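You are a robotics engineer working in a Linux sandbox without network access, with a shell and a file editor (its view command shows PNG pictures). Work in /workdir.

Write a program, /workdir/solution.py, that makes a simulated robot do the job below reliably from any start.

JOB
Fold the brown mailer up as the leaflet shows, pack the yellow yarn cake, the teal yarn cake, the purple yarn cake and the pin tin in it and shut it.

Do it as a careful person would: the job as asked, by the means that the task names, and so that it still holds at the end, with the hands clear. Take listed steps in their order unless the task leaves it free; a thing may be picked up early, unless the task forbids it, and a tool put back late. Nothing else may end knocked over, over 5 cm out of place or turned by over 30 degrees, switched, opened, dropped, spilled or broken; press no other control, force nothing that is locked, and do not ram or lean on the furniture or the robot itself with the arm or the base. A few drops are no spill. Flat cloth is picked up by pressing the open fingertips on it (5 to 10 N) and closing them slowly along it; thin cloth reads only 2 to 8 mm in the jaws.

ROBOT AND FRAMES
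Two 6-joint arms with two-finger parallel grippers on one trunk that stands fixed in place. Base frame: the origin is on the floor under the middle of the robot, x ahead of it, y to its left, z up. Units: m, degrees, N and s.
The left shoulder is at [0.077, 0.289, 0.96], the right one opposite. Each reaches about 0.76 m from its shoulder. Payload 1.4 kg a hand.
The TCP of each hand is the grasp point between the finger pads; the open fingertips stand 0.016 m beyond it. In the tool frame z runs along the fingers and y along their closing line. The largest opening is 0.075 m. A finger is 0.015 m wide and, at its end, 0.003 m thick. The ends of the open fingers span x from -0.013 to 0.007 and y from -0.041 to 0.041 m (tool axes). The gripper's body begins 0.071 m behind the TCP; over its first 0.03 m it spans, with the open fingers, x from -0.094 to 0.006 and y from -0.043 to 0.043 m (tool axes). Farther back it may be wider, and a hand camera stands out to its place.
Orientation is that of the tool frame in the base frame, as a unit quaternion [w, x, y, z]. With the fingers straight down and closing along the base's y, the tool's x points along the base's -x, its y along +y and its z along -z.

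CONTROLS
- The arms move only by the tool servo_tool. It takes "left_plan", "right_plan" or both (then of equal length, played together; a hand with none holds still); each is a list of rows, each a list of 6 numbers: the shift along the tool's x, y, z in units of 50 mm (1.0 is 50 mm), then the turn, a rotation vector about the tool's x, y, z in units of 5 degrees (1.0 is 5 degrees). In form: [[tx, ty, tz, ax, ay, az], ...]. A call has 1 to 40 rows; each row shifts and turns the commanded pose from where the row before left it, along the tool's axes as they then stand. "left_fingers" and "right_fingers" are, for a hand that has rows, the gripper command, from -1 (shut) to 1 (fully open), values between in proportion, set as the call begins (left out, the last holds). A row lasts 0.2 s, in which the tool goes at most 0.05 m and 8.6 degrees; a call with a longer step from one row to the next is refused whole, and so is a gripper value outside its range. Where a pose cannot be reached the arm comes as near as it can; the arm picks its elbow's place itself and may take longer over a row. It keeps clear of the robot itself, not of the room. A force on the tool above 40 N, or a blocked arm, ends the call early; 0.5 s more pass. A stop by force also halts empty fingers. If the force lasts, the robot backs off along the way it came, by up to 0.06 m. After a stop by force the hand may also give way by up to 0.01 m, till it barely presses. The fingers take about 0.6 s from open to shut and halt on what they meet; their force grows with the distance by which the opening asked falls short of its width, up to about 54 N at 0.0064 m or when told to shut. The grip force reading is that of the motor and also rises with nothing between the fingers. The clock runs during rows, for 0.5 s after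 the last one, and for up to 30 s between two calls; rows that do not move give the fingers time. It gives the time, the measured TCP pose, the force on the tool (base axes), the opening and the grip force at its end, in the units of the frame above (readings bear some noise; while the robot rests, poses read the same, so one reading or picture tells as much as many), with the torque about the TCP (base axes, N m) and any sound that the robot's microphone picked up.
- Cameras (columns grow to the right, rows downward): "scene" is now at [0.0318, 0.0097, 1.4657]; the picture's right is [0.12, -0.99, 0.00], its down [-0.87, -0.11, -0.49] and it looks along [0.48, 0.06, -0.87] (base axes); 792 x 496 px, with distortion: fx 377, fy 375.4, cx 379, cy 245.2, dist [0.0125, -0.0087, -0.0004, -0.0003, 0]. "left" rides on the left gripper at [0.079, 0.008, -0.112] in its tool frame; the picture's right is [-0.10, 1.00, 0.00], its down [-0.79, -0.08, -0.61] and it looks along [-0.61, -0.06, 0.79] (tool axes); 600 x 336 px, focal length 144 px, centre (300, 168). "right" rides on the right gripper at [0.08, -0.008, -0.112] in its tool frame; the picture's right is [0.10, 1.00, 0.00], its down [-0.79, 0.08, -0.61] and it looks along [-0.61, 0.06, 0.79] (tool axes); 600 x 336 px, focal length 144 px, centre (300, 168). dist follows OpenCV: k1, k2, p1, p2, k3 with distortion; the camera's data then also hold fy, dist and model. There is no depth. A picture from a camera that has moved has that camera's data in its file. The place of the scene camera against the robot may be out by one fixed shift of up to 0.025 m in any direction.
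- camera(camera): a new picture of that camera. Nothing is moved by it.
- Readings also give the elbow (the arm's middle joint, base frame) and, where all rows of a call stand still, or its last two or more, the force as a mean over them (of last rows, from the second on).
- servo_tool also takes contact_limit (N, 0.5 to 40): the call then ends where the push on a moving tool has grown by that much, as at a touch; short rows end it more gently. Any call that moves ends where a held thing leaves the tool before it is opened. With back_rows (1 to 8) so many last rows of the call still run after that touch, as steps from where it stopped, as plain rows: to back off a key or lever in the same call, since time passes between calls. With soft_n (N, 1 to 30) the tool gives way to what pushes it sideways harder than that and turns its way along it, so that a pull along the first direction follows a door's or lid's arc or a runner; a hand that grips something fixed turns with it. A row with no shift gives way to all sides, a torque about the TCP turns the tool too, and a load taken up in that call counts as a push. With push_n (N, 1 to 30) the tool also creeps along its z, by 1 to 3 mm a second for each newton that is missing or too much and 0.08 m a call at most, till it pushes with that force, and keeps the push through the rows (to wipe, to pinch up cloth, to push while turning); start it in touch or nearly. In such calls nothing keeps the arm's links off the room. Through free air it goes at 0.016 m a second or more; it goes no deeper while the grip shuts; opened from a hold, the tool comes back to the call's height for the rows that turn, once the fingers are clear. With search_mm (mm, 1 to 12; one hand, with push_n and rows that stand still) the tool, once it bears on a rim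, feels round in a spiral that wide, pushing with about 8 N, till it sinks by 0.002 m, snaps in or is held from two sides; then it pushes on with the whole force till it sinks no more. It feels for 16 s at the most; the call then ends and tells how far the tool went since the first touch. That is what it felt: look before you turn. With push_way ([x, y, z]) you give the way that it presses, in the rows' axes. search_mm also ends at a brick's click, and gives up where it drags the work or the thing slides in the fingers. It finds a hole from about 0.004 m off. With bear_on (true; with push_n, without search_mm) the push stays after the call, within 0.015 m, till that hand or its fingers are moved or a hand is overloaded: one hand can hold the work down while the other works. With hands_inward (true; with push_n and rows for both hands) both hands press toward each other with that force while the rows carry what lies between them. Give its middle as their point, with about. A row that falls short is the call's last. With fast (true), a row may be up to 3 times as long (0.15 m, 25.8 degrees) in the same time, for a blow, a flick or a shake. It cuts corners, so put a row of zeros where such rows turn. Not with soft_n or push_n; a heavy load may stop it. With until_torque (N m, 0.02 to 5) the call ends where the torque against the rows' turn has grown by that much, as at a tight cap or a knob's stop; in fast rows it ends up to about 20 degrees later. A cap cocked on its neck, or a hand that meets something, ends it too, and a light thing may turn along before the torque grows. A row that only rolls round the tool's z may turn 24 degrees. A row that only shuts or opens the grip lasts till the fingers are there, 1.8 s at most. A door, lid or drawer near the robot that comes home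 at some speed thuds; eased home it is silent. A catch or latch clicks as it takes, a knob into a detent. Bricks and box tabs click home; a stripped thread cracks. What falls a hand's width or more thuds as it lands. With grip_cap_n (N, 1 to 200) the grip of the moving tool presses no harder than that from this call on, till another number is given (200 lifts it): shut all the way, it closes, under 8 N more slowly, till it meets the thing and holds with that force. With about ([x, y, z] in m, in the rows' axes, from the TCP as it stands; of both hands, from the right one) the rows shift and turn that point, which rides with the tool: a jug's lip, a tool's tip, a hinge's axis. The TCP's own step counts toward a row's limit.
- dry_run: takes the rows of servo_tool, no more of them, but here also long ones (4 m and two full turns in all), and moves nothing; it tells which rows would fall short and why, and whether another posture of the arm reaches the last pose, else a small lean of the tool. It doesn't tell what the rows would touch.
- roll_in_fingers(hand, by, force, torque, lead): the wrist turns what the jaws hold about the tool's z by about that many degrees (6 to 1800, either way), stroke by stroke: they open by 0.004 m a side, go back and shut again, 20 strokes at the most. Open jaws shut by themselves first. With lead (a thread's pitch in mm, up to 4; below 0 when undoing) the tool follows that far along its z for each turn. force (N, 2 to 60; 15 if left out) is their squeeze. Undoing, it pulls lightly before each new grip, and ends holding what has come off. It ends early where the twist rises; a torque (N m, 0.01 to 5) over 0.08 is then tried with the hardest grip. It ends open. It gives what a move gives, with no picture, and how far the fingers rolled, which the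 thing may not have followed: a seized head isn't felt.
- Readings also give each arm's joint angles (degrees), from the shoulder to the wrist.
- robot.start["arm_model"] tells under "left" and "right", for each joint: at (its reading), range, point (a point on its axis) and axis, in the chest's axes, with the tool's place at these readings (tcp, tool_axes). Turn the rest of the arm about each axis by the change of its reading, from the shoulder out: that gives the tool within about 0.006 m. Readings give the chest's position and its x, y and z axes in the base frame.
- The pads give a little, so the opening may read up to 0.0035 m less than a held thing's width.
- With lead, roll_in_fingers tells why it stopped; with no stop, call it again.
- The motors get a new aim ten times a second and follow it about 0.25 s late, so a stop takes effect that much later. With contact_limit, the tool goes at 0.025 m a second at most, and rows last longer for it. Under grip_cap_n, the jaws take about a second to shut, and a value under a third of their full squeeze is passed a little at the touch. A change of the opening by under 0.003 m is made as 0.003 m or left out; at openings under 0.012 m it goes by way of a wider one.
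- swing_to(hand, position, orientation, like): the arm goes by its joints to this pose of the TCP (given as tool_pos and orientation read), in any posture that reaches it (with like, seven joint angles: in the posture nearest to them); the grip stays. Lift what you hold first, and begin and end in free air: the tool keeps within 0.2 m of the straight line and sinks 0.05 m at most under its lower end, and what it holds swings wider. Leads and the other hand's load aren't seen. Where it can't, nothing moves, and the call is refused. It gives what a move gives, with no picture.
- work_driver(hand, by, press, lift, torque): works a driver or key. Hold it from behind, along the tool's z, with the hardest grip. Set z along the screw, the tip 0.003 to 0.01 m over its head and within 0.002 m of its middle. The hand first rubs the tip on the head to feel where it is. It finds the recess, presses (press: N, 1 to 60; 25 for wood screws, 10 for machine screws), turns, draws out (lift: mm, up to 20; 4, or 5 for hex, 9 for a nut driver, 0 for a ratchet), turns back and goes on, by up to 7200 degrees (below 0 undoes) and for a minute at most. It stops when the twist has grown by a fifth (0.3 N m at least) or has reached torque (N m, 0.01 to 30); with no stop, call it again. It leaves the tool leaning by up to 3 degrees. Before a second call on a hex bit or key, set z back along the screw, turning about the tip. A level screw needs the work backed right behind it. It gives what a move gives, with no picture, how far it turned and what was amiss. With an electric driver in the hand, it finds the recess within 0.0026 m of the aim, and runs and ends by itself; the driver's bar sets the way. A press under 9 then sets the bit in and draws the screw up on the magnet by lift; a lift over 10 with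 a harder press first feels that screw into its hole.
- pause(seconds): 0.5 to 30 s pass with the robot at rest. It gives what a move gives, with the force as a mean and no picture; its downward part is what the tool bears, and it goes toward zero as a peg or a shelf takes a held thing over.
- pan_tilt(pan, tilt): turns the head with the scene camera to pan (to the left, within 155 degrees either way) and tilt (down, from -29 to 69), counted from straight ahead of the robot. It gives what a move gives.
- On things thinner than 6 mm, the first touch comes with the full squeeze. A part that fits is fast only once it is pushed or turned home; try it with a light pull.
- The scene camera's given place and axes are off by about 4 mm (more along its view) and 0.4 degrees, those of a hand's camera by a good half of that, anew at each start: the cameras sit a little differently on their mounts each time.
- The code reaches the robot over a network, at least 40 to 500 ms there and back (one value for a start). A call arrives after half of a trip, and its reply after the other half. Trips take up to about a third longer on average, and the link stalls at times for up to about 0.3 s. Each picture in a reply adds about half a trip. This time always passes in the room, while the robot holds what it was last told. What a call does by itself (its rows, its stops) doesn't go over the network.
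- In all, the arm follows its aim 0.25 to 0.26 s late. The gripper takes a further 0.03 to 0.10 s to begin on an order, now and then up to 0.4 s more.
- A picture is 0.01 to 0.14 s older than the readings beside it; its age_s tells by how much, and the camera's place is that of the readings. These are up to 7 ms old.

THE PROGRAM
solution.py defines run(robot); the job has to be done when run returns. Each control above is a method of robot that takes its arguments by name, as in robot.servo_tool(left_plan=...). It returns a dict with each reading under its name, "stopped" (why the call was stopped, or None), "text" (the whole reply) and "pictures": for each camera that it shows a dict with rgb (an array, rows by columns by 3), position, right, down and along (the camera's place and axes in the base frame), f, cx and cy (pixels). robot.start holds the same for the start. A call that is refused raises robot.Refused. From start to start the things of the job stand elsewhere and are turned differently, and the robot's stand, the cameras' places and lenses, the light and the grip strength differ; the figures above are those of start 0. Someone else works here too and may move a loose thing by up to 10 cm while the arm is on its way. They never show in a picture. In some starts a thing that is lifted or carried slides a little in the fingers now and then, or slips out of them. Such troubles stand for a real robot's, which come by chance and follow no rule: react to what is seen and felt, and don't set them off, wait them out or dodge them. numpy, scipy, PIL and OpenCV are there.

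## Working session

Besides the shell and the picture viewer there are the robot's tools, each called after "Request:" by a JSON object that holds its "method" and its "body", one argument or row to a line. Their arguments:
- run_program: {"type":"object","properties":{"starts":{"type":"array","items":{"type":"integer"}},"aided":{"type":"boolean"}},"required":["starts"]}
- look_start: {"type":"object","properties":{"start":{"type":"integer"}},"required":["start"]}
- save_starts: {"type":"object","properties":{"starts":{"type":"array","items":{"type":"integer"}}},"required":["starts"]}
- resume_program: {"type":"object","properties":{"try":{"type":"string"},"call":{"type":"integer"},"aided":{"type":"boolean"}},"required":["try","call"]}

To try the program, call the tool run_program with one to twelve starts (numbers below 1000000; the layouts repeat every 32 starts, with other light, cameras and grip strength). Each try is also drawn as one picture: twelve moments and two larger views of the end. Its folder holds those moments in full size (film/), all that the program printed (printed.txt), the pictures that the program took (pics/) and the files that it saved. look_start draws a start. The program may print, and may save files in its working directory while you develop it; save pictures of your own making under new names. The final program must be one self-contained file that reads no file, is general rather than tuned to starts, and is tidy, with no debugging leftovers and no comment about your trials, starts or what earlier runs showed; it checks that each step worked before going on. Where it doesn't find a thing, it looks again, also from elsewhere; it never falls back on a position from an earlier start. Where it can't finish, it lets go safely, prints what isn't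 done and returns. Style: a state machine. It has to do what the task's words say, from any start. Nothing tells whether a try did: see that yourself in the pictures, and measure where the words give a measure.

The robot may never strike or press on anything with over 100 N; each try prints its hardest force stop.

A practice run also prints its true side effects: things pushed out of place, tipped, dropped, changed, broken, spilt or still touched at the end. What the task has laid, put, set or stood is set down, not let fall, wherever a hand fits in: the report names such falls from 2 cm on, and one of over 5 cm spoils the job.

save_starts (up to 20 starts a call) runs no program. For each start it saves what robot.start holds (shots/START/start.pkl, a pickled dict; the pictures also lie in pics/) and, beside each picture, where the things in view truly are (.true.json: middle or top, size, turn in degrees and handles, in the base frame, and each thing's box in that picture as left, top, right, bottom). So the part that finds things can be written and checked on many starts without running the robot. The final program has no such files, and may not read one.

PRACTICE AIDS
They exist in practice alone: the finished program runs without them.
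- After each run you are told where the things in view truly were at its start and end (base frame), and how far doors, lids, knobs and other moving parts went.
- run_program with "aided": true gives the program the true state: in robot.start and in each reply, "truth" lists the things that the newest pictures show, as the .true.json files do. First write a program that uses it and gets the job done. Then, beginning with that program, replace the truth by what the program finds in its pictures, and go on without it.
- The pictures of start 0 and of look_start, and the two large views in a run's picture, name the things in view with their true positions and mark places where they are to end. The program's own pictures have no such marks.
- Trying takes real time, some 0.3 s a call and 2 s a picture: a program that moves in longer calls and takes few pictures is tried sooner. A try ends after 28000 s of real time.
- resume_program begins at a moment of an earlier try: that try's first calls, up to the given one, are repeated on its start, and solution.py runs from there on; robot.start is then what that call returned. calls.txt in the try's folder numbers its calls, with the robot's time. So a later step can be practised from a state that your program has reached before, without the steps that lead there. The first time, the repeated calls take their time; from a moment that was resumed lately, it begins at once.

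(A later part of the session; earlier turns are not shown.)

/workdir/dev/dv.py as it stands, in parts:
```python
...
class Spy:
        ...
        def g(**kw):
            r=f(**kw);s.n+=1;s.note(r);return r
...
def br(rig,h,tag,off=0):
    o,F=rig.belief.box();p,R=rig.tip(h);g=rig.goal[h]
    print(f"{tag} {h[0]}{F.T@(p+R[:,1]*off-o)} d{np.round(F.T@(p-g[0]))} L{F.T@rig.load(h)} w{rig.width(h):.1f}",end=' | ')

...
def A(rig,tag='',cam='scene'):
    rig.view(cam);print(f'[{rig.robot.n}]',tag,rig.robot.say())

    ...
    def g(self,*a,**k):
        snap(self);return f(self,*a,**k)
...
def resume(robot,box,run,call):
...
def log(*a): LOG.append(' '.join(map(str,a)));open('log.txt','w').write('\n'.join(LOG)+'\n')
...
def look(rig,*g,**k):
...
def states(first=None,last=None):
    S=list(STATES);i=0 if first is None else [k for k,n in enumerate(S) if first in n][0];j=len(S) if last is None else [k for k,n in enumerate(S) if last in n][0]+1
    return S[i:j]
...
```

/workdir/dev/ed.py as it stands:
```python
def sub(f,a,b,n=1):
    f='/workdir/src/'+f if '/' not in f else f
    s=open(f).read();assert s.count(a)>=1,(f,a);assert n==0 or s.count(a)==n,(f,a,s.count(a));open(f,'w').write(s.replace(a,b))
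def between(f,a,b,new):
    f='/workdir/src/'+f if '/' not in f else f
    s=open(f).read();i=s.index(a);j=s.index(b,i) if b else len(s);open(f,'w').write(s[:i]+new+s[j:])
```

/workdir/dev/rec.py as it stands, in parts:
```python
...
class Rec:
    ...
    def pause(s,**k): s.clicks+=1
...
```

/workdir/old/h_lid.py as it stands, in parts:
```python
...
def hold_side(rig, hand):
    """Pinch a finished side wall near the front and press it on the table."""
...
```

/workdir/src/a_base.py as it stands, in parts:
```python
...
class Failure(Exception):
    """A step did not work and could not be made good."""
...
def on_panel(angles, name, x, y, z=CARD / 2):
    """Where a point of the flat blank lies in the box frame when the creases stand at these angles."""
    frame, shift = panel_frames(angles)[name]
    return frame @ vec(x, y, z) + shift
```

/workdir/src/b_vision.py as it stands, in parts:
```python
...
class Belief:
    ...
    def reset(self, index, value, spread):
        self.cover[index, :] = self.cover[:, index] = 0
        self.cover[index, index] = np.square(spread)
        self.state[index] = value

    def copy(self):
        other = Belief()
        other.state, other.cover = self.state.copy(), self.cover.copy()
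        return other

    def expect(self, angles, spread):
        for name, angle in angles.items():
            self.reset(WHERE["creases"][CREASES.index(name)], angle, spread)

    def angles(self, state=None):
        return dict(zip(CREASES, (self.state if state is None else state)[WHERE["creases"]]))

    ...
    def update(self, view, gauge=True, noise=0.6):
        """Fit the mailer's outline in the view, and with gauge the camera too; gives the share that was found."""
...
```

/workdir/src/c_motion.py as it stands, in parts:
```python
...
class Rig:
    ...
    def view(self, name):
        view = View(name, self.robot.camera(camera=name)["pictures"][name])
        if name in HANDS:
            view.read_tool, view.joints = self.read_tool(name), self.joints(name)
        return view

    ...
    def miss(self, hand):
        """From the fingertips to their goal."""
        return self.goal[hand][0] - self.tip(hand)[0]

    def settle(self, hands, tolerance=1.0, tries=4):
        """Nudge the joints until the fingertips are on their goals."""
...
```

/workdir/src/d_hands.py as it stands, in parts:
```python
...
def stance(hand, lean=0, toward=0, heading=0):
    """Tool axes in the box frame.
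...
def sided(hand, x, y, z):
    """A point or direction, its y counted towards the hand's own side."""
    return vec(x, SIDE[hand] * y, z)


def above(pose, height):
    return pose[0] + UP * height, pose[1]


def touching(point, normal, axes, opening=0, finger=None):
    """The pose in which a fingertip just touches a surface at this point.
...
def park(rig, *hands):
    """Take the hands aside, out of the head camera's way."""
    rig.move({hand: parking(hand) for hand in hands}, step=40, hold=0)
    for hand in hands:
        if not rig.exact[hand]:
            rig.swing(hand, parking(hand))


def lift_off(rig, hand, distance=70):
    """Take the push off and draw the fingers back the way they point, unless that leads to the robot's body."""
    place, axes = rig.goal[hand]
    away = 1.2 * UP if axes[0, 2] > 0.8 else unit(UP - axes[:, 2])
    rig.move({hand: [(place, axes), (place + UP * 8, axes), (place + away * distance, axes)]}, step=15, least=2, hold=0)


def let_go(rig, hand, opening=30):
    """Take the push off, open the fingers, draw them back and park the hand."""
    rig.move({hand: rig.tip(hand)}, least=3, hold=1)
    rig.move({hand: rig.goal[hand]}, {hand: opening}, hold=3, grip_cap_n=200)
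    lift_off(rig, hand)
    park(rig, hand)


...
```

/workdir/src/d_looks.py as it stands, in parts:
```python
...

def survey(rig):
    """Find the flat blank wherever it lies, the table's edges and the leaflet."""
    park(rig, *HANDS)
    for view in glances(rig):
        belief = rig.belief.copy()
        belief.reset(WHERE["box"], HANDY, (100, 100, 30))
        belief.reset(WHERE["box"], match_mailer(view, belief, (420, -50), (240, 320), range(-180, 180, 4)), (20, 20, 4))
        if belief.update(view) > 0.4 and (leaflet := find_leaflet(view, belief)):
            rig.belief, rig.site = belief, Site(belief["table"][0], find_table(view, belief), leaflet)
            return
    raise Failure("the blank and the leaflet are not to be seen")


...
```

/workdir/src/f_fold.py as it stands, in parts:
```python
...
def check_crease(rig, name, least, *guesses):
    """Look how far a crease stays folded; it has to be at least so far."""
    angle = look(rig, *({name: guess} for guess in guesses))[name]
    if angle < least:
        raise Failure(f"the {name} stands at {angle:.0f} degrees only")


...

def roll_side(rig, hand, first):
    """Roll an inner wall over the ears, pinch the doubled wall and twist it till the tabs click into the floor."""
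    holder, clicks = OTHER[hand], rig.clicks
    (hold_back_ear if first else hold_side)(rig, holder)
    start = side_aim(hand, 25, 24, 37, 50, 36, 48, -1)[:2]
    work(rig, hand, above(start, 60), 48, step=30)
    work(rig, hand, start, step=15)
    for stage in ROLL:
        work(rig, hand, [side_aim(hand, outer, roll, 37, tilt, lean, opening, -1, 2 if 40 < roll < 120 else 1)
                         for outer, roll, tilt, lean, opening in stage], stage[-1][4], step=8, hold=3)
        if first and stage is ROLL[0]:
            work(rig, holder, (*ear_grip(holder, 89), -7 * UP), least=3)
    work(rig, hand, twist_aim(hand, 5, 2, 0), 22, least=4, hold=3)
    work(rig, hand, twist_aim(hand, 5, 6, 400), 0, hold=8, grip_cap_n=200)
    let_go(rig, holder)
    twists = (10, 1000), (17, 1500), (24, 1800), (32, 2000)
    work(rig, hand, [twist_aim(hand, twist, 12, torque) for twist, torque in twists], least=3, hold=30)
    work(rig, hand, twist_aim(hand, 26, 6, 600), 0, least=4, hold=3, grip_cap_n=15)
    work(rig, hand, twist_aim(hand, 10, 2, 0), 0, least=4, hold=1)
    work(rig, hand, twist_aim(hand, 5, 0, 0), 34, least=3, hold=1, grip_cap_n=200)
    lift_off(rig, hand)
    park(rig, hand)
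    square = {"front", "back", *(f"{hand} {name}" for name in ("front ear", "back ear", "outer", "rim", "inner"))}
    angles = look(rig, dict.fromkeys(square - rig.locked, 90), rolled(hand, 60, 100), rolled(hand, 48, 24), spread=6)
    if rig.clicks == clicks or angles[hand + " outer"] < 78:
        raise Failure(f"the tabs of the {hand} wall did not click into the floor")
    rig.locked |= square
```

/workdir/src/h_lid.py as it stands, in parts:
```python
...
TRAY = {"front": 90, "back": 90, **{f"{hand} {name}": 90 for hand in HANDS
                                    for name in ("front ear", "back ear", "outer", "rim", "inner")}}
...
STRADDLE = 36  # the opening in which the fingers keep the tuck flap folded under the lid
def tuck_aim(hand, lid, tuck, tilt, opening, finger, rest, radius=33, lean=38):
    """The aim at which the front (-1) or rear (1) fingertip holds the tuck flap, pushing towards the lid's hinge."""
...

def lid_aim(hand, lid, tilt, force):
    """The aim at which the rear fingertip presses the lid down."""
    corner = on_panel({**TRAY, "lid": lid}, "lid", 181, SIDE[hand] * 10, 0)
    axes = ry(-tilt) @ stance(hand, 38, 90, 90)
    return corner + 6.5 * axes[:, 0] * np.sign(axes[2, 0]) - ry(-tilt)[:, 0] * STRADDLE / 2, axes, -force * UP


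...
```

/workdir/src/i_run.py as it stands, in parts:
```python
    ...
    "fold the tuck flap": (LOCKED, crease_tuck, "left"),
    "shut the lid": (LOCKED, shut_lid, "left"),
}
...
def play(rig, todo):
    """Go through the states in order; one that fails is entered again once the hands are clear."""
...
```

View /workdir/runs/099_start12/film.png

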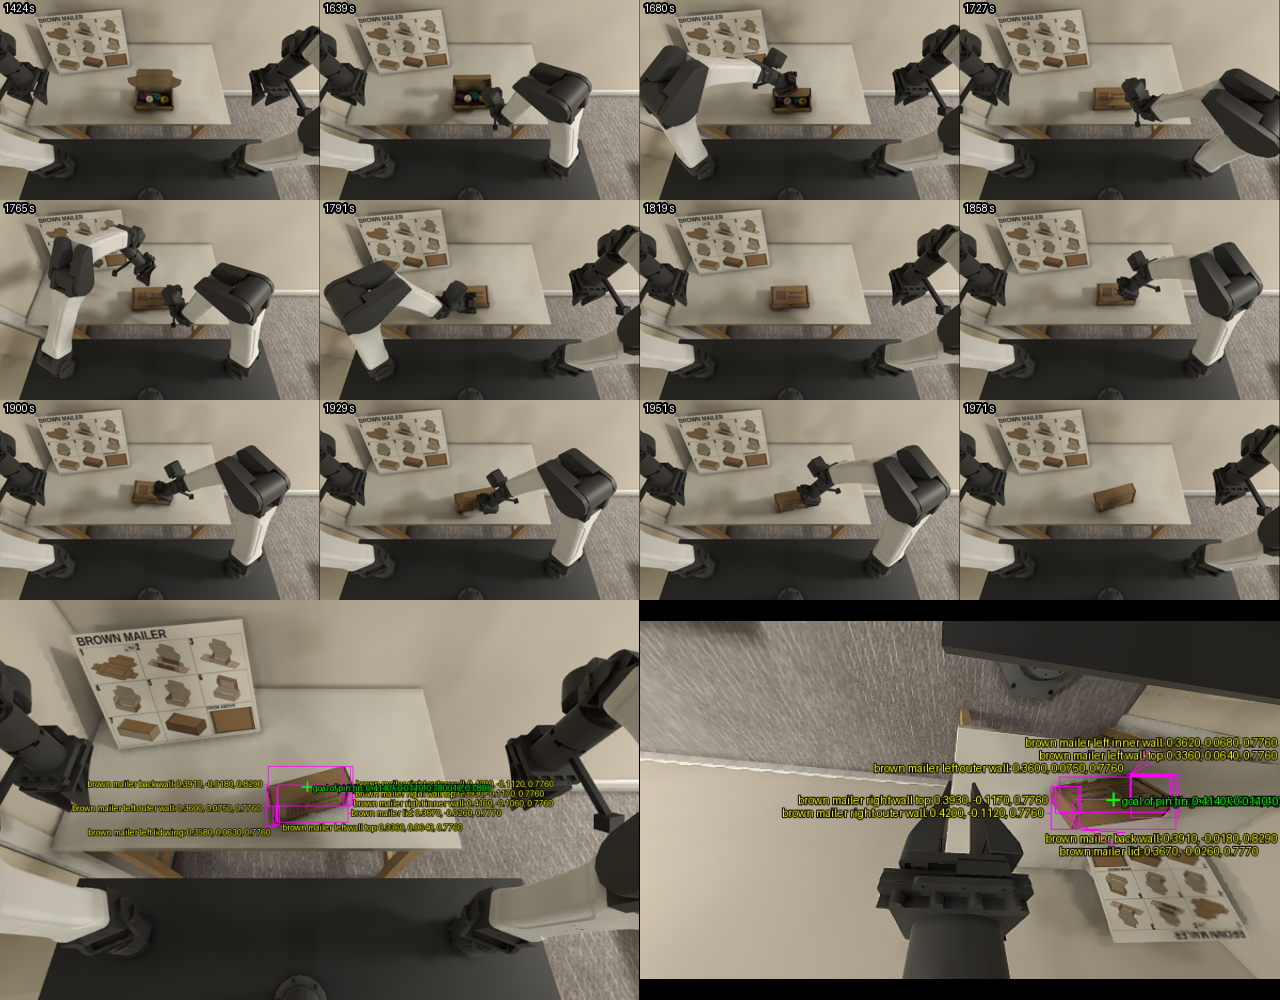

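```bash
cd /workdir; cat dev/mont.py; grep -n -E "^ *(72[0-9]|73[0-9]|74[0-9])\b" runs/099_start12/calls.txt | cut -c1-150; ls runs/099_start12/pics | sed -n 1,200p | grep png | tr '\n' ' '
```

```text
import sys,glob,os
from PIL import Image, ImageDraw
# usage: mont.py run cols scale [crop l,t,r,b] names...
runs=sorted(glob.glob('/workdir/runs/*'),key=lambda p:int(os.path.basename(p).split('_')[0]))
run=runs[int(sys.argv[1])] if sys.argv[1].startswith('-') else glob.glob(f'/workdir/runs/{int(sys.argv[1]):03d}_*')[0]
cols=int(sys.argv[2]);sc=float(sys.argv[3]);names=sys.argv[4:];crop=None
if ',' in names[0]: crop=tuple(map(int,names[0].split(',')));names=names[1:]
fs=[]
for n in names:
    sl=slice(None)
    if ':' in n:
        n,*a=n.split(':'); sl=slice(*[int(x) if x else None for x in a])
    fs+=sorted(glob.glob(f'{run}/pics/*{n}*.png'),key=lambda p:int(os.path.basename(p).split('_')[0]))[sl]
ims=[]
for f in fs:
    im=Image.open(f).convert('RGB')
    if crop and ('scene' in f or not any('scene' in g for g in fs)): im=im.crop(crop)
    k=sc if not ims or 'scene' in f else ims[0].width/im.width;im=im.resize((int(im.width*k),int(im.height*k)),Image.LANCZOS); ImageDraw.Draw(im).text((3,3),os.path.basename(f)[:-4],fill=(255,0,0)); ims.append(im)
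w=max(i.width for i in ims);h=max(i.height for i in ims)
M=Image.new('RGB',(w*min(cols,len(ims)),h*((len(ims)+cols-1)//cols)))
for i,im in enumerate(ims): M.paste(im,(i%cols*w,i//cols*h))
M.save('/workdir/dev/m.png'); print(run,M.size,len(ims))
720:720 1677.0 s servo_tool
721:721 1677.4 s camera
722:722 1679.7 s servo_tool
723:723 1680.0 s camera
724:724 1682.4 s servo_tool
725:725 1682.7 s camera
726:726 1684.9 s servo_tool
727:727 1685.2 s camera
728:728 1687.2 s servo_tool
729:729 1687.4 s camera
730:730 1689.8 s servo_tool
731:731 1690.1 s camera
732:732 1692.4 s servo_tool
733:733 1693.6 s servo_tool
734:734 1693.8 s camera
735:735 1696.0 s servo_tool
736:736 1697.8 s servo_tool
737:737 1698.1 s camera
738:738 1699.7 s servo_tool
739:739 1700.0 s camera
740:740 1701.5 s servo_tool
741:741 1701.8 s camera
742:742 1710.8 s pause
743:743 1712.8 s servo_tool
744:744 1713.1 s camera
745:745 1715.9 s servo_tool
746:746 1719.9 s servo_tool
747:747 1720.9 s swing_to
748:748 1721.3 s camera
749:749 1722.3 s camera
744_scene.png 751_scene.png 753_scene.png 755_scene.png 757_scene.png 760_scene.png 761_scene.png 763_scene.png 765_scene.png 768_scene.png 770_scene.png 771_scene.png 773_scene.png 775_scene.png 778_scene.png 780_scene.png 782_scene.png 784_scene.png 786_scene.png 788_scene.png 794_scene.png 796_scene.png 798_scene.png 800_scene.png 802_scene.png 804_scene.png 807_scene.png 810_scene.png 812_scene.png 814_scene.png 817_scene.png 821_scene.png 822_scene.png 824_scene.png 826_scene.png 831_scene.png 833_scene.png 834_scene.png 836_scene.png 838_scene.png 843_scene.png 845_scene.png 847_scene.png 849_scene.png 851_scene.png 853_scene.png 860_scene.png 862_scene.png 864_scene.png 866_scene.png 868_scene.png 870_scene.png 872_scene.png 874_scene.png 876_scene.png 878_scene.png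 881_scene.png 884_scene.png 885_scene.png 887_scene.png 889_scene.png 894_scene.png 903_scene.png 905_scene.png 907_scene.png 912_scene.png 921_scene.png 923_scene.png 925_scene.png 930_scene.png 941_scene.png 943_scene.png 945_scene.png 950_scene.png 955_scene.png 957_scene.png 959_scene.png 964_scene.png 
```

```bash
cd /workdir; python3 dev/mont.py 99 3 3 310,170,490,330 788_ 796_ 800_ 802_ 804_ 807_ 810_ 814_ 817_
```

```text
/workdir/runs/099_start12 (1620, 1440) 9
```

View /workdir/dev/m.png

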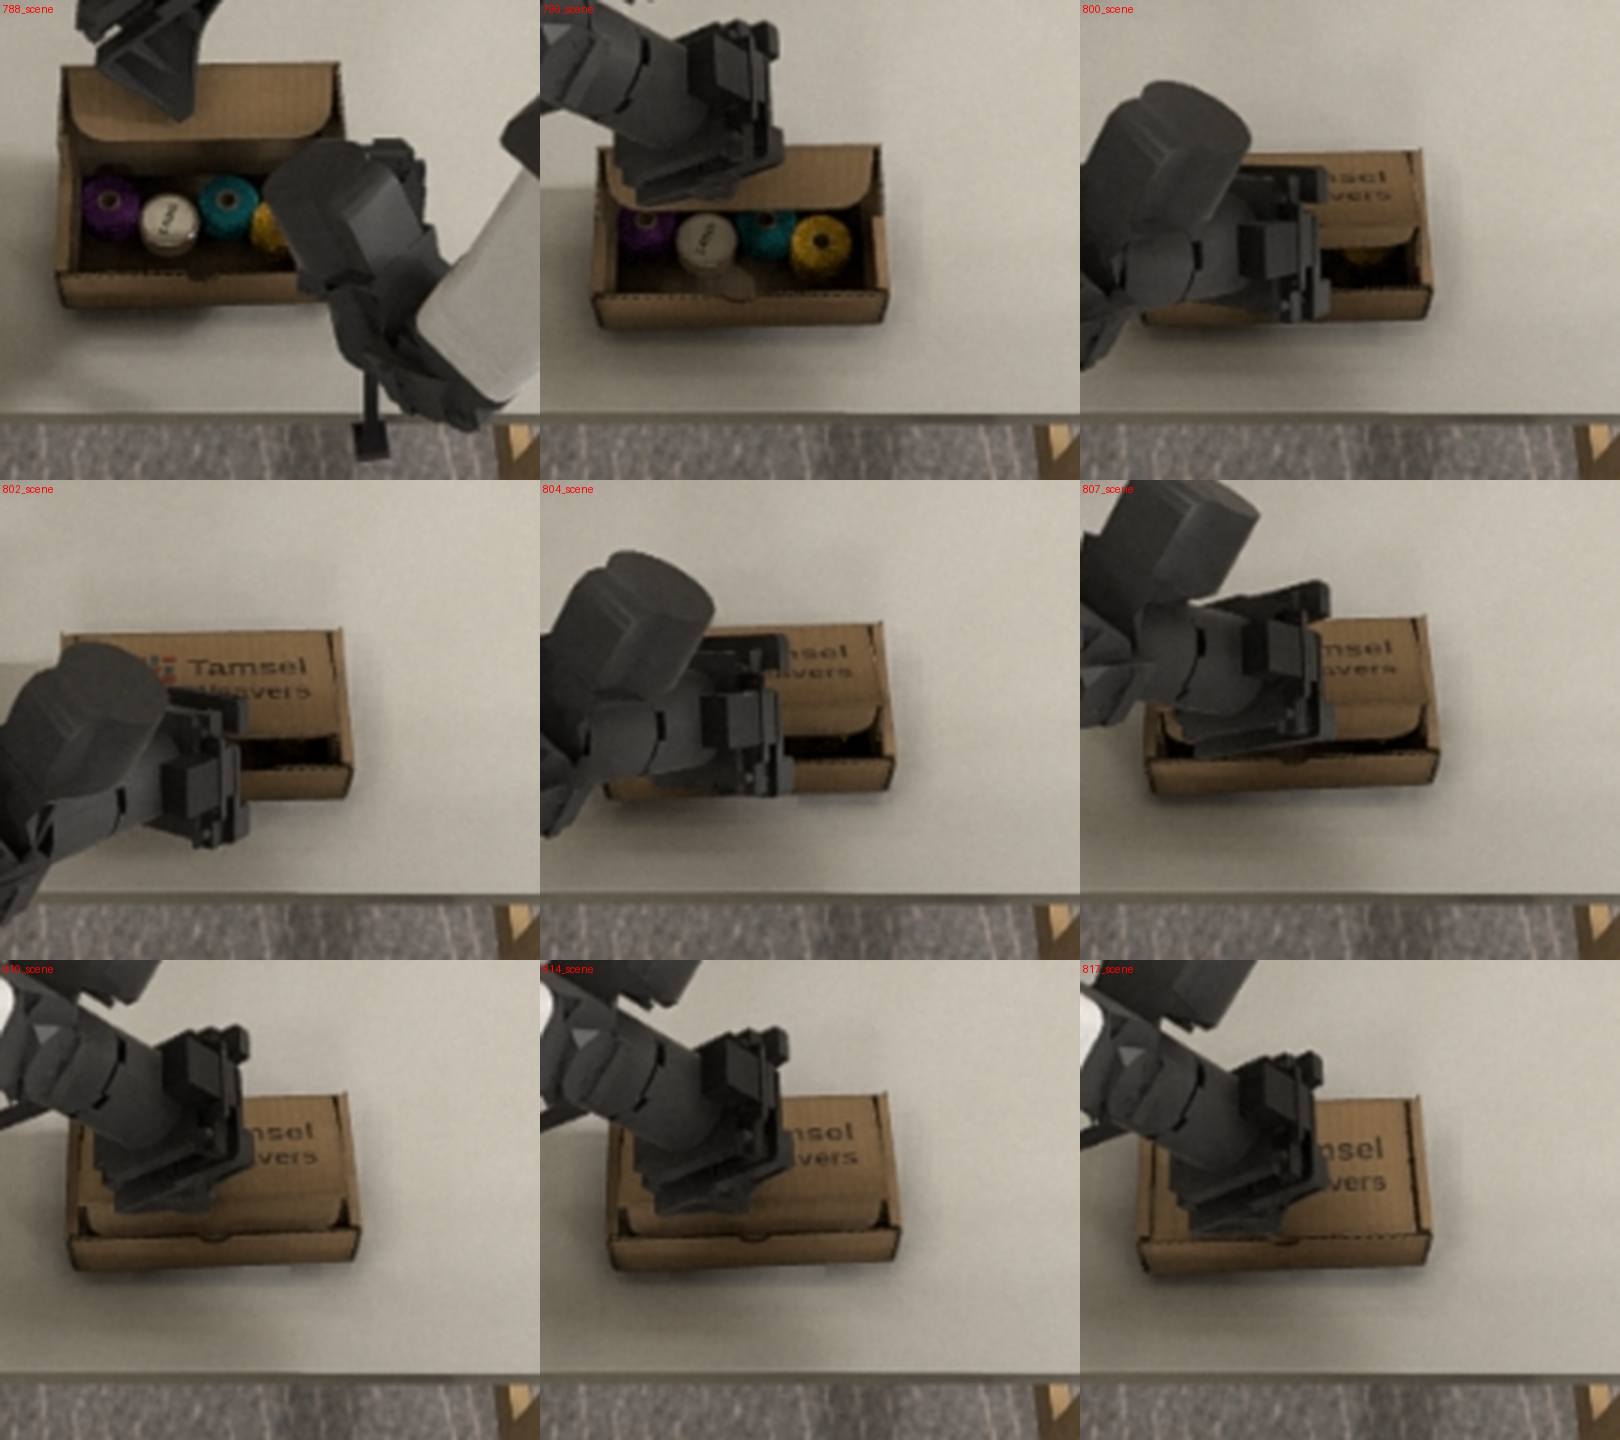

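```bash
cd /workdir; python3 - <<'E'
exec(open('/workdir/dev/ed.py').read())
between('h_lid.py','def lid_aim(',None,'''def lid_aim(hand, lid, tilt, opening, force):
    """The aim at which the rear fingertip presses the lid down."""
    corner = on_panel({**TRAY, "lid": lid}, "lid", 178, SIDE[hand] * 10, 0)
    axes = ry(-tilt) @ stance(hand, 38, 90, 90)
    return corner + 6.5 * axes[:, 0] * np.sign(axes[2, 0]) - ry(-tilt)[:, 0] * opening / 2, axes, -force * UP


def tuck_in(rig, hand):
    """Roll the tuck flap under between the fingers, lower it behind the front wall and let it spring against it."""
    hold_side(rig, OTHER[hand])
    first = tuck_aim(hand, 0, 50, -10, 46, -1, 62)
    work(rig, hand, above(first, 60), 46, step=30)
    work(rig, hand, first, step=8)
    rig.settle([hand], 1, 3)
    for lid, tuck, tilt in ((6, 65, -12), (7, 80, -14), (7, 97, -17), (8, 114, -20)):
        work(rig, hand, tuck_aim(hand, lid, tuck, tilt, 46, -1, 62), step=6)
    last = tuck_aim(hand, 9, 116, -20, STRADDLE, -1, 62)
    work(rig, hand, last, STRADDLE, hold=3)
    work(rig, hand, (*last[:2], -UP), least=3)
    let_go(rig, OTHER[hand])
    for lid in (25, 40, 55, 67, 77):
        work(rig, hand, (*tuck_aim(hand, lid, 118, lid - 28, STRADDLE, -1, 62)[:2], -1.5 * UP), step=8)
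    for lid, tilt, opening, force in ((78, 35, 41, 2.5), (80, 20, 47, 2.5), (84, 5, 56, 3), (90, 0, 62, 4), (91, 0, 62, 9)):
        work(rig, hand, lid_aim(hand, lid, tilt, opening, force), opening, step=8)
    rig.reading = rig.robot.pause(seconds=8)
    work(rig, hand, lid_aim(hand, 90, 0, 62, 0), least=3)
    lift_off(rig, hand)
    park(rig, hand)
''')
sub('i_run.py','"shut the lid": (LOCKED, shut_lid, "left"),','"shut the lid": (LOCKED, tuck_in, "left"),')
E
cat > solution.py <<'E'
exec(open('/workdir/dev/dv.py').read())
_work=work
def work(rig,hand,aims,opening=None,**o):
    _work(rig,hand,aims,opening,**o)
    if SEE: br(rig,hand,'');A(rig,'')
def sides(rig):
    for pose in ((vec(0,-190,60),stance('right',10,90,90)),(vec(-20,-220,90),stance('right',20,90,90))):
        _work(rig,'right',pose,75,step=30,hold=3);rig.view('right');log('side',rig.robot.n)
    park(rig,'right')
@dev
def run(robot,box):
    global SEE
    rig=resume(robot,box,98,670);SEE=False
    check_crease(rig, "tuck", 50, 62, 30, 0)
    sides(rig)
    hand='right';axes=stance(hand,42,90,90)
    pose=touching(sided(hand,-22,93,57),UP,axes)
    work(rig,hand,(pose[0]+vec(0,-20,30),axes),0,step=30);work(rig,hand,above(pose,3),step=10);rig.settle([hand],1,3)
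    SEE=True
    for f in (5,12,20): work(rig,hand,(*pose,-f*UP),least=3,hold=8)
    SEE=False
    lift_off(rig,hand);park(rig,hand);A(rig,'after');look(rig)
    SEE=True
    tuck_in(rig,'left')
    SEE=False
    look(rig,{'lid':90,'tuck':90})
    sides(rig)
E
```

```text
(no output)
```

Request:
{"method": "resume_program", "body": {
  "try": "098_start12",
  "call": 670,
  "aided": true
}}

```text
start 12: the program ran to its end; ended at 1743 s after 87 calls; force stops 0; side effects: none; picture: runs/100_start12/film.png
truly, at the start (base frame, m): brown mailer middle [0.384, -0.015, 0.721], turned -78.0 degrees; yellow yarn cake middle [0.503, -0.303, 0.734], turned 29.0 degrees; brown mailer inside top [0.388, -0.015, 0.723], turned -78.0 degrees; teal yarn cake middle [0.309, -0.266, 0.734], turned -35.0 degrees; purple yarn cake middle [0.41, 0.251, 0.734], turned -152.0 degrees; pin tin middle [0.492, 0.182, 0.73], turned 15.0 degrees; brown mailer right front ear middle [0.33, -0.147, 0.721], turned to -0.0 degrees (shut 90.0, open 0.0); brown mailer right wall top middle [0.415, -0.167, 0.721], turned to 0.0 degrees (shut 90.0, open 0.0); brown mailer right inner wall middle [0.421, -0.196, 0.721], turned to 0.0 degrees (shut 90.0, open 0.0); brown mailer right outer wall middle [0.409, -0.138, 0.721], turned to -0.0 degrees (shut 90.0, open 0.0); brown mailer right back ear middle [0.485, -0.116, 0.721], turned to 0.0 degrees (shut 90.0, open 0.0); brown mailer front wall middle [0.305, -0.031, 0.721], turned to 0.0 degrees (shut 90.0, open 0.0); brown mailer back wall middle [0.463, 0.001, 0.721], turned to -0.0 degrees (shut 90.0, open 0.0); brown mailer right lid wing middle [0.562, -0.087, 0.721], turned to 0.0 degrees (shut 90.0,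 open 0.0); brown mailer lid middle [0.54, 0.016, 0.721], turned to -0.0 degrees (shut 90.0, open 0.0); brown mailer left front ear middle [0.283, 0.085, 0.721], turned to -0.0 degrees (shut 90.0, open 0.0)
truly, at the end (base frame, m): brown mailer middle [0.385, -0.004, 0.721], turned -90.0 degrees; yellow yarn cake middle [0.383, -0.062, 0.737], turned 75.0 degrees; brown mailer inside top [0.389, -0.004, 0.723], turned -90.0 degrees; teal yarn cake middle [0.4, -0.023, 0.737], turned -8.0 degrees; purple yarn cake middle [0.402, 0.061, 0.737], turned 172.0 degrees; pin tin middle [0.389, 0.021, 0.733], turned -19.0 degrees; brown mailer right wall top middle [0.385, -0.099, 0.776], turned to 73.4 degrees (shut 90.0, open 0.0); brown mailer left wall top middle [0.385, 0.091, 0.775], turned to 88.7 degrees (shut 90.0, open 0.0); brown mailer right outer wall middle [0.385, -0.103, 0.748], turned to 89.7 degrees (shut 90.0, open 0.0); brown mailer right inner wall middle [0.385, -0.096, 0.75], turned to 105.5 degrees (shut 90.0, open 0.0); brown mailer right lid wing middle [0.385, -0.092, 0.753], turned to 88.9 degrees (shut 90.0, open 0.0); brown mailer left outer wall middle [0.385, 0.094, 0.748], turned to 89.5 degrees (shut 90.0, open 0.0); brown mailer left inner wall middle [0.385, 0.087, 0.749], turned to 90.5 degrees (shut 90.0, open 0.0); brown mailer left lid wing middle [0.386, 0.083, 0.753], turned to 88.8 degrees (shut 90.0, open 0.0)
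truly, parts that move: brown mailer right front ear turns from 90 (shut) to 0 (open) degrees: -0 at the start, -0 to 89.5 on the way, 89.5 at the end; brown mailer right wall top turns from 90 (shut) to 0 (open) degrees: 0 at the start, 0 to 75.5 on the way, 73.4 at the end; brown mailer right inner wall turns from 90 (shut) to 0 (open) degrees: 0 at the start, 0 to 105.5 on the way, 105.5 at the end; brown mailer right outer wall turns from 90 (shut) to 0 (open) degrees: -0 at the start, -0 to 89.9 on the way, 89.7 at the end; brown mailer right back ear turns from 90 (shut) to 0 (open) degrees: 0 at the start, 0 to 0 on the way, 0 at the end; brown mailer front wall turns from 90 (shut) to 0 (open) degrees: 0 at the start, 0 to 89.5 on the way, 89 at the end; brown mailer back wall turns from 90 (shut) to 0 (open) degrees: -0 at the start, -0 to 91.5 on the way, 91.4 at the end; brown mailer right lid wing turns from 90 (shut) to 0 (open) degrees: 0 at the start, 0 to 88.9 on the way, 88.9 at the end
END call 757
```

```bash
cd /workdir; cut -c1-200 runs/100_start12/log.txt | paste - - | head -60; python3 dev/mont.py 100 2 1.4 right:-4:
```

```text
  [671] box[399. -12.  -1.] e[ 0.7 -1.2  0.2] tuck:62/63 Lo:90/90 Lr:89/90 Li:90/90 Lw:86/88 Ro:90/90 Rr:76/90 Ri:104/90 Rfe:90/90 Rw:85/86 front:?/90 back:?/90 Lfe:?/90 Lbe:?/90 Rbe:?/90	side 673
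side 675	 r[-32.6 -98.8  52.9] d[-11.  -6.  -8.] L[-0.1 -0.8 -2.2] w0.0
[683]  box[399. -12.  -1.] front:90 back:90 lid:1 tuck:62 Lr:89 Li:90 Ro:90 Rr:76 Ri:104 Rw:85	 r[ -55.9 -124.    28.8] d[-34. -31. -33.] L[ 0.   0.1 -0.2] w0.0
[685]  box[399. -12.  -1.] 	 r[ -75.7 -144.1   13. ] d[-54. -51. -48.] L[-0.1  0.5 -1.9] w0.0
[687]  box[399. -12.  -1.] 	[690] after box[399. -11.  -1.] Lo:90 Lw:86
  [691] box[399. -11.  -1.] e[ 0.8 -1.5  0.1]	 r[-18.1 -93.4 118.5] d[-3.  1. -2.] L[ 3.3  0.3 -2.7] w30.1
[693]  box[399. -11.  -1.] 	 r[-12.2 -96.2  37.3] d[-5. -1. -4.] L[ 4.6  0.4 -4.4] w30.1
[695]  box[399. -11.  -1.] 	 r[ -7.1 -92.6  41.7] d[-0.  2.  1.] L[ 1.6  0.3 -1.5] w8.8
[700]  box[400.  -7.  -1.] Ri:105	 r[ -9.3 -90.8  39.3] d[-2.  4. -2.] L[ 2.3 -0.3 -9.2] w8.8
[702]  box[399.  -7.  -1.] 	  [703] box[399.  -7.  -1.] e[ 0.6 -1.2  0.1] front:90/90 back:90/90 Ri:105/90
 l[ 52.1   4.2 239.4] d[-1. -1. -2.] L[-0.3  0.4  0.6] w46.2	[705]  box[399.  -7.  -1.] 
 l[ 48.6   5.6 178.5] d[-4.  1. -3.] L[0.1 0.3 0.5] w46.2	[707]  box[399.  -7.  -1.] 
 l[ 35.4   6.7 168.8] d[-0.  2. -1.] L[-0.4 -0.3 -0.6] w46.2	[712]  box[399.  -7.  -1.] lid:6 tuck:67
 l[ 32.7   6.9 157.5] d[ 1.  2. -2.] L[-0.2 -0.1 -0.9] w46.2	[714]  box[399.  -7.  -1.] tuck:82
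 l[ 33.3   7.2 146.6] d[ 1.  2. -2.] L[ 0.6 -0.3 -3.4] w46.5	[716]  box[399.  -7.  -1.] tuck:98
 l[ 36.    7.4 135.3] d[ 2.  2. -2.] L[ 1.   0.1 -4.2] w46.5	[718]  box[399.  -7.  -1.] tuck:115
 l[ 33.5   7.8 130. ] d[ 5.  3. -8.] L[ 0.6  0.6 -2.3] w33.9	[720]  box[399.  -7.  -1.] tuck:131
 l[ 32.2   7.4 135.1] d[ 4.  3. -3.] L[-1.   0.2  0.9] w35.3	[722]  box[399.  -7.  -1.] back:91 lid:5 tuck:123
 l[  5.    8.5 130.1] d[-2.  4.  3.] L[ 1.1 -2.3 -5.8] w35.0	[728]  box[386.  -5.  -1.] back:92 lid:13 tuck:124 Rr:74
 l[-11.1   7.8 117.7] d[-1.  3.  6.] L[ 2.5 -3.2 -7.4] w35.0	[730]  box[386.  -5.  -1.] lid:26 tuck:127
 l[-25.6   7.5  97. ] d[-3.  3.  3.] L[ 3.6 -2.8 -6.1] w35.3	[732]  box[386.  -6.  -1.] lid:44 tuck:130 Lw:87 Rw:87
 l[-32.    4.9  78.1] d[-3. -0.  1.] L[ 2.  -0.9 -3.6] w35.3	[734]  box[389.  -8.  -1.] lid:59
 l[-34.3   4.1  64.1] d[-2. -1.  2.] L[ 1.4 -0.2 -2.8] w35.3	[736]  box[391. -10.  -1.] lid:70 Lw:88 Rw:88
 l[-31.6   1.7  68.2] d[ 3. -3.  6.] L[-0.1  0.5 -3.7] w41.3	[738]  box[397. -11.   0.] lid:68 tuck:117
 l[-33.2   1.1  70.3] d[ 6. -4.  6.] L[-0.9  0.9 -2.7] w47.3	[740]  box[398. -11.   0.] lid:69 tuck:103
 l[-31.1   0.6  72.5] d[14. -4.  8.] L[-1.6  0.3 -3.8] w56.3	[742]  box[399. -11.   0.] 
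 l[-27.3  -0.9  69.6] d[21. -6. 10.] L[-2.3  0.3 -4.7] w62.3	[744]  box[399. -11.   0.] 
 l[-28.8   0.   67.8] d[19. -5.  9.] L[ -1.5  -0.9 -11.2] w62.6	[746]  box[399. -11.   0.] 
 l[-44.7   0.8  60.1] d[ 3. -4.  0.] L[-0.7  1.2  1.1] w62.3	[749]  box[385.  -4.   0.] lid:91 tuck:88
  [752] box[385.  -4.   0.] e[-0.  -1.4 -0.3] Lw:89/87 Rr:73/90 Rw:89/87 lid:?/94 tuck:?/90	side 754
side 756	END call 757
/workdir/runs/100_start12 (1680, 940) 4
```

View /workdir/dev/m.png

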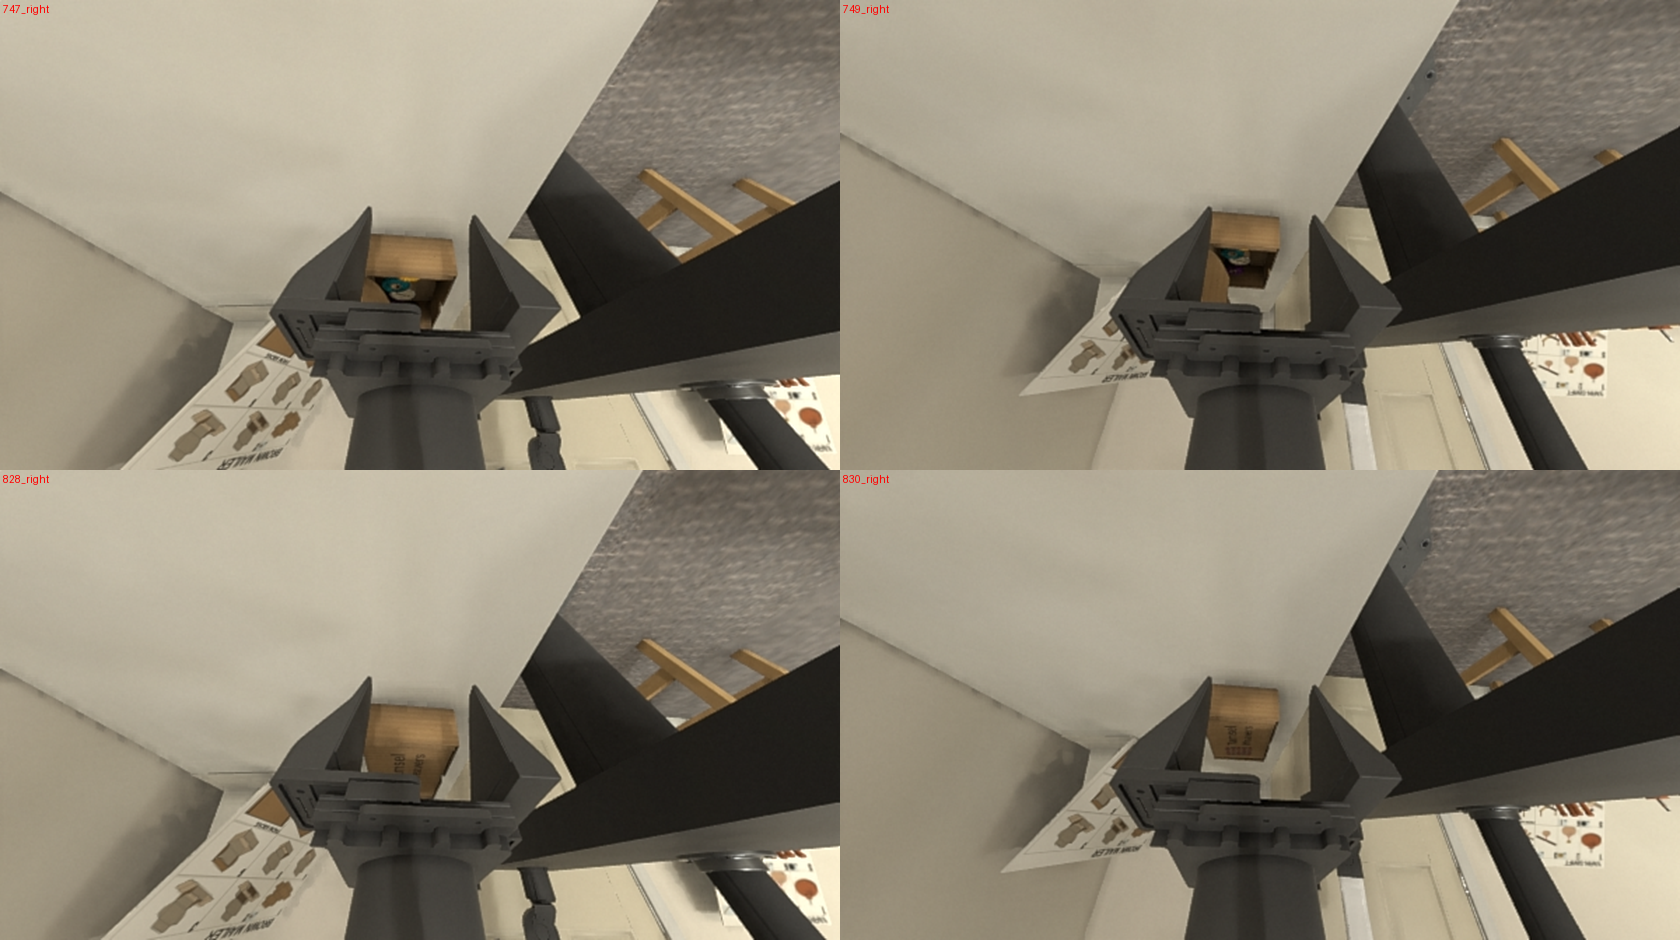

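```bash
cd /workdir; python3 - <<'E'
exec(open('/workdir/dev/ed.py').read())
between('h_lid.py','    for lid, tilt, opening, force in ((78',None,'''    for lid, tilt, opening, force in ((79, 36, STRADDLE, 6), (83, 21, 40, 8), (87, 6, 50, 8), (90, 0, 60, 8)):
        work(rig, hand, lid_aim(hand, lid, tilt, opening, force), opening, step=8)
    press_lid(rig, hand, 60)


def press_lid(rig, hand, opening):
    """Press on the lid, harder if it sticks, until it is down; hold it there to set its crease."""
    for force in (8, 14, 20):
        work(rig, hand, lid_aim(hand, 91, 0, opening, force), least=3)
        rig.reading = rig.robot.pause(seconds=7)
        if rig.miss(hand)[2] > -2:
            break
    work(rig, hand, lid_aim(hand, 90, 0, opening, 0), least=3)
    lift_off(rig, hand)
    park(rig, hand)
    lid = look_from_side(rig, {"lid": 90, "tuck": 90}, {"lid": 68, "tuck": 103}, {"lid": 40, "tuck": 68}, {"lid": 8, "tuck": 68})["lid"]
    if lid < 45:
        raise Failure("the lid has sprung back")


def shut_lid(rig, hand):
    """Press the lid again for as long as it stands proud of the walls."""
    if rig.shape["lid"] < 85:
        work(rig, hand, above(lid_aim(hand, rig.shape["lid"], 0, 0, 0), 40), 0, step=30)
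        work(rig, hand, lid_aim(hand, rig.shape["lid"], 0, 0, 0), step=8)
        press_lid(rig, hand, 0)
    if rig.shape["lid"] < 85:
        raise Failure(f"the lid stands at {rig.shape['lid']:.0f} degrees only")
''')
sub('h_lid.py','''    check_crease(rig, "tuck", 50, 62, 30, 0)
''','''    tuck = look_from_side(rig, {"tuck": 62}, {"tuck": 35}, {"tuck": 5})["tuck"]
    if tuck < 50:
        raise Failure(f"the tuck flap stands at {tuck:.0f} degrees only")
''')
sub('d_looks.py','''def survey(rig):''','''def look_from_side(rig, *guesses):
    """As look, and then along the lid's creases with the right hand's camera, since the head sees too little of them."""
    look(rig, *guesses)
    work(rig, "right", (vec(80, -290, 70), stance("right", 25, 40, 40)), step=30, hold=3)
    view, trials = rig.view("right"), [rig.belief.copy() for _ in guesses]
    park(rig, "right")
    for trial, guess in zip(trials, guesses):
        trial.reset(WHERE["box"], trial["box"], (3, 3, 1))
        trial.expect(guess, 8)
    shares = [trial.update(view, gauge=False) + 0.01 * (i == 0) for i, trial in enumerate(trials)]
    if max(shares) > 0.4:
        rig.shape.update({name: trials[np.argmax(shares)].angles()[name] for name in guesses[0]})
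    return rig.shape


def survey(rig):''')
sub('i_run.py','"shut the lid": (LOCKED, tuck_in, "left"),','"tuck the lid in": (LOCKED, tuck_in, "left"),\n    "press the lid shut": (None, shut_lid, "left"),')
sub('f_fold.py','''def roll_side(''','''def seat_side(rig, hand):
    """Press on a rolled wall's top, so that its tabs go all the way into the floor."""
    pose = touching(sided(hand, -5, 93, 57), UP, stance(hand, 6, 90, 90))
    work(rig, hand, above(pose, 35), 0, step=30)
    work(rig, hand, above(pose, 2), step=10)
    rig.settle([hand], 1, 3)
    work(rig, hand, [(*pose, -force * UP) for force in (3, 10, 22)], least=3, hold=25)
    lift_off(rig, hand)
    park(rig, hand)


def roll_side(''')
E
cat >> dev/dv.py <<'E'
_lfs=look_from_side
def look_from_side(rig,*g):
    out=_lfs(rig,*g);log(f'  [{rig.robot.n}] side',{k:(round(out[k]),rig.robot.ang.get(k)) for k in g[0]});return out
E
cat > solution.py <<'E'
exec(open('/workdir/dev/dv.py').read())
_work=work
def work(rig,hand,aims,opening=None,**o):
    _work(rig,hand,aims,opening,**o)
    if SEE: br(rig,hand,'');A(rig,'')
@dev
def run(robot,box):
    global SEE
    rig=resume(robot,box,96,602);SEE=True
    look(rig);seat_side(rig,'right');SEE=False
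    play(rig,states('fold the left wing','fold the tuck'))
    SEE=True
    play(rig,states('tuck the lid'))
E
```

```text
(no output)
```

Request:
{"method": "resume_program", "body": {
  "try": "096_start12",
  "call": 602,
  "aided": true
}}

```text
start 12: the program ran to its end; ended at 1738 s after 155 calls; force stops 0; side effects: none; picture: runs/101_start12/film.png
truly, at the start (base frame, m): brown mailer middle [0.384, -0.015, 0.721], turned -78.0 degrees; yellow yarn cake middle [0.503, -0.303, 0.734], turned 29.0 degrees; brown mailer inside top [0.388, -0.015, 0.723], turned -78.0 degrees; teal yarn cake middle [0.309, -0.266, 0.734], turned -35.0 degrees; purple yarn cake middle [0.41, 0.251, 0.734], turned -152.0 degrees; pin tin middle [0.492, 0.182, 0.73], turned 15.0 degrees; brown mailer right front ear middle [0.33, -0.147, 0.721], turned to -0.0 degrees (shut 90.0, open 0.0); brown mailer right wall top middle [0.415, -0.167, 0.721], turned to 0.0 degrees (shut 90.0, open 0.0); brown mailer right inner wall middle [0.421, -0.196, 0.721], turned to 0.0 degrees (shut 90.0, open 0.0); brown mailer right outer wall middle [0.409, -0.138, 0.721], turned to -0.0 degrees (shut 90.0, open 0.0); brown mailer right back ear middle [0.485, -0.116, 0.721], turned to 0.0 degrees (shut 90.0, open 0.0); brown mailer front wall middle [0.305, -0.031, 0.721], turned to 0.0 degrees (shut 90.0, open 0.0); brown mailer back wall middle [0.463, 0.001, 0.721], turned to -0.0 degrees (shut 90.0, open 0.0); brown mailer right lid wing middle [0.562, -0.087, 0.721], turned to 0.0 degrees (shut 90.0, open 0.0); brown mailer lid middle [0.54, 0.016, 0.721], turned to -0.0 degrees (shut 90.0, open 0.0); brown mailer left front ear middle [0.283, 0.085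, 0.721], turned to -0.0 degrees (shut 90.0, open 0.0)
truly, at the end (base frame, m): brown mailer middle [0.377, -0.002, 0.721], turned -87.0 degrees; yellow yarn cake middle [0.38, -0.061, 0.737], turned 78.0 degrees; brown mailer inside top [0.381, -0.002, 0.723], turned -87.0 degrees; teal yarn cake middle [0.396, -0.022, 0.737], turned -5.0 degrees; purple yarn cake middle [0.393, 0.063, 0.737], turned 175.0 degrees; pin tin middle [0.385, 0.021, 0.733], turned -17.0 degrees; brown mailer left wall top middle [0.373, 0.093, 0.775], turned to 88.7 degrees (shut 90.0, open 0.0); brown mailer right wall top middle [0.382, -0.097, 0.775], turned to 77.0 degrees (shut 90.0, open 0.0); brown mailer left outer wall middle [0.373, 0.096, 0.748], turned to 89.5 degrees (shut 90.0, open 0.0); brown mailer right outer wall middle [0.382, -0.101, 0.748], turned to 89.6 degrees (shut 90.0, open 0.0); brown mailer left inner wall middle [0.373, 0.089, 0.749], turned to 90.5 degrees (shut 90.0, open 0.0); brown mailer left lid wing middle [0.374, 0.085, 0.753], turned to 88.8 degrees (shut 90.0, open 0.0); brown mailer right inner wall middle [0.382, -0.094, 0.75], turned to 102.0 degrees (shut 90.0, open 0.0); brown mailer right lid wing middle [0.382, -0.09, 0.753], turned to 88.8 degrees (shut 90.0, open 0.0)
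truly, parts that move: brown mailer right front ear turns from 90 (shut) to 0 (open) degrees: -0 at the start, -0 to -0 on the way, -0 at the end; brown mailer right wall top turns from 90 (shut) to 0 (open) degrees: 0 at the start, 0 to 81.7 on the way, 77 at the end; brown mailer right inner wall turns from 90 (shut) to 0 (open) degrees: 0 at the start, 0 to 102 on the way, 102 at the end; brown mailer right outer wall turns from 90 (shut) to 0 (open) degrees: -0 at the start, -0 to 90.5 on the way, 89.6 at the end; brown mailer right back ear turns from 90 (shut) to 0 (open) degrees: 0 at the start, 0 to 0 on the way, 0 at the end; brown mailer front wall turns from 90 (shut) to 0 (open) degrees: 0 at the start, 0 to 89.5 on the way, 89.1 at the end; brown mailer back wall turns from 90 (shut) to 0 (open) degrees: -0 at the start, -0 to 91.5 on the way, 90.5 at the end; brown mailer right lid wing turns from 90 (shut) to 0 (open) degrees: 0 at the start, 0 to 151.3 on the way, 88.8 at the end
The mailer is folded, packed and shut.
The mailer is folded, packed and shut.
END call 757
```

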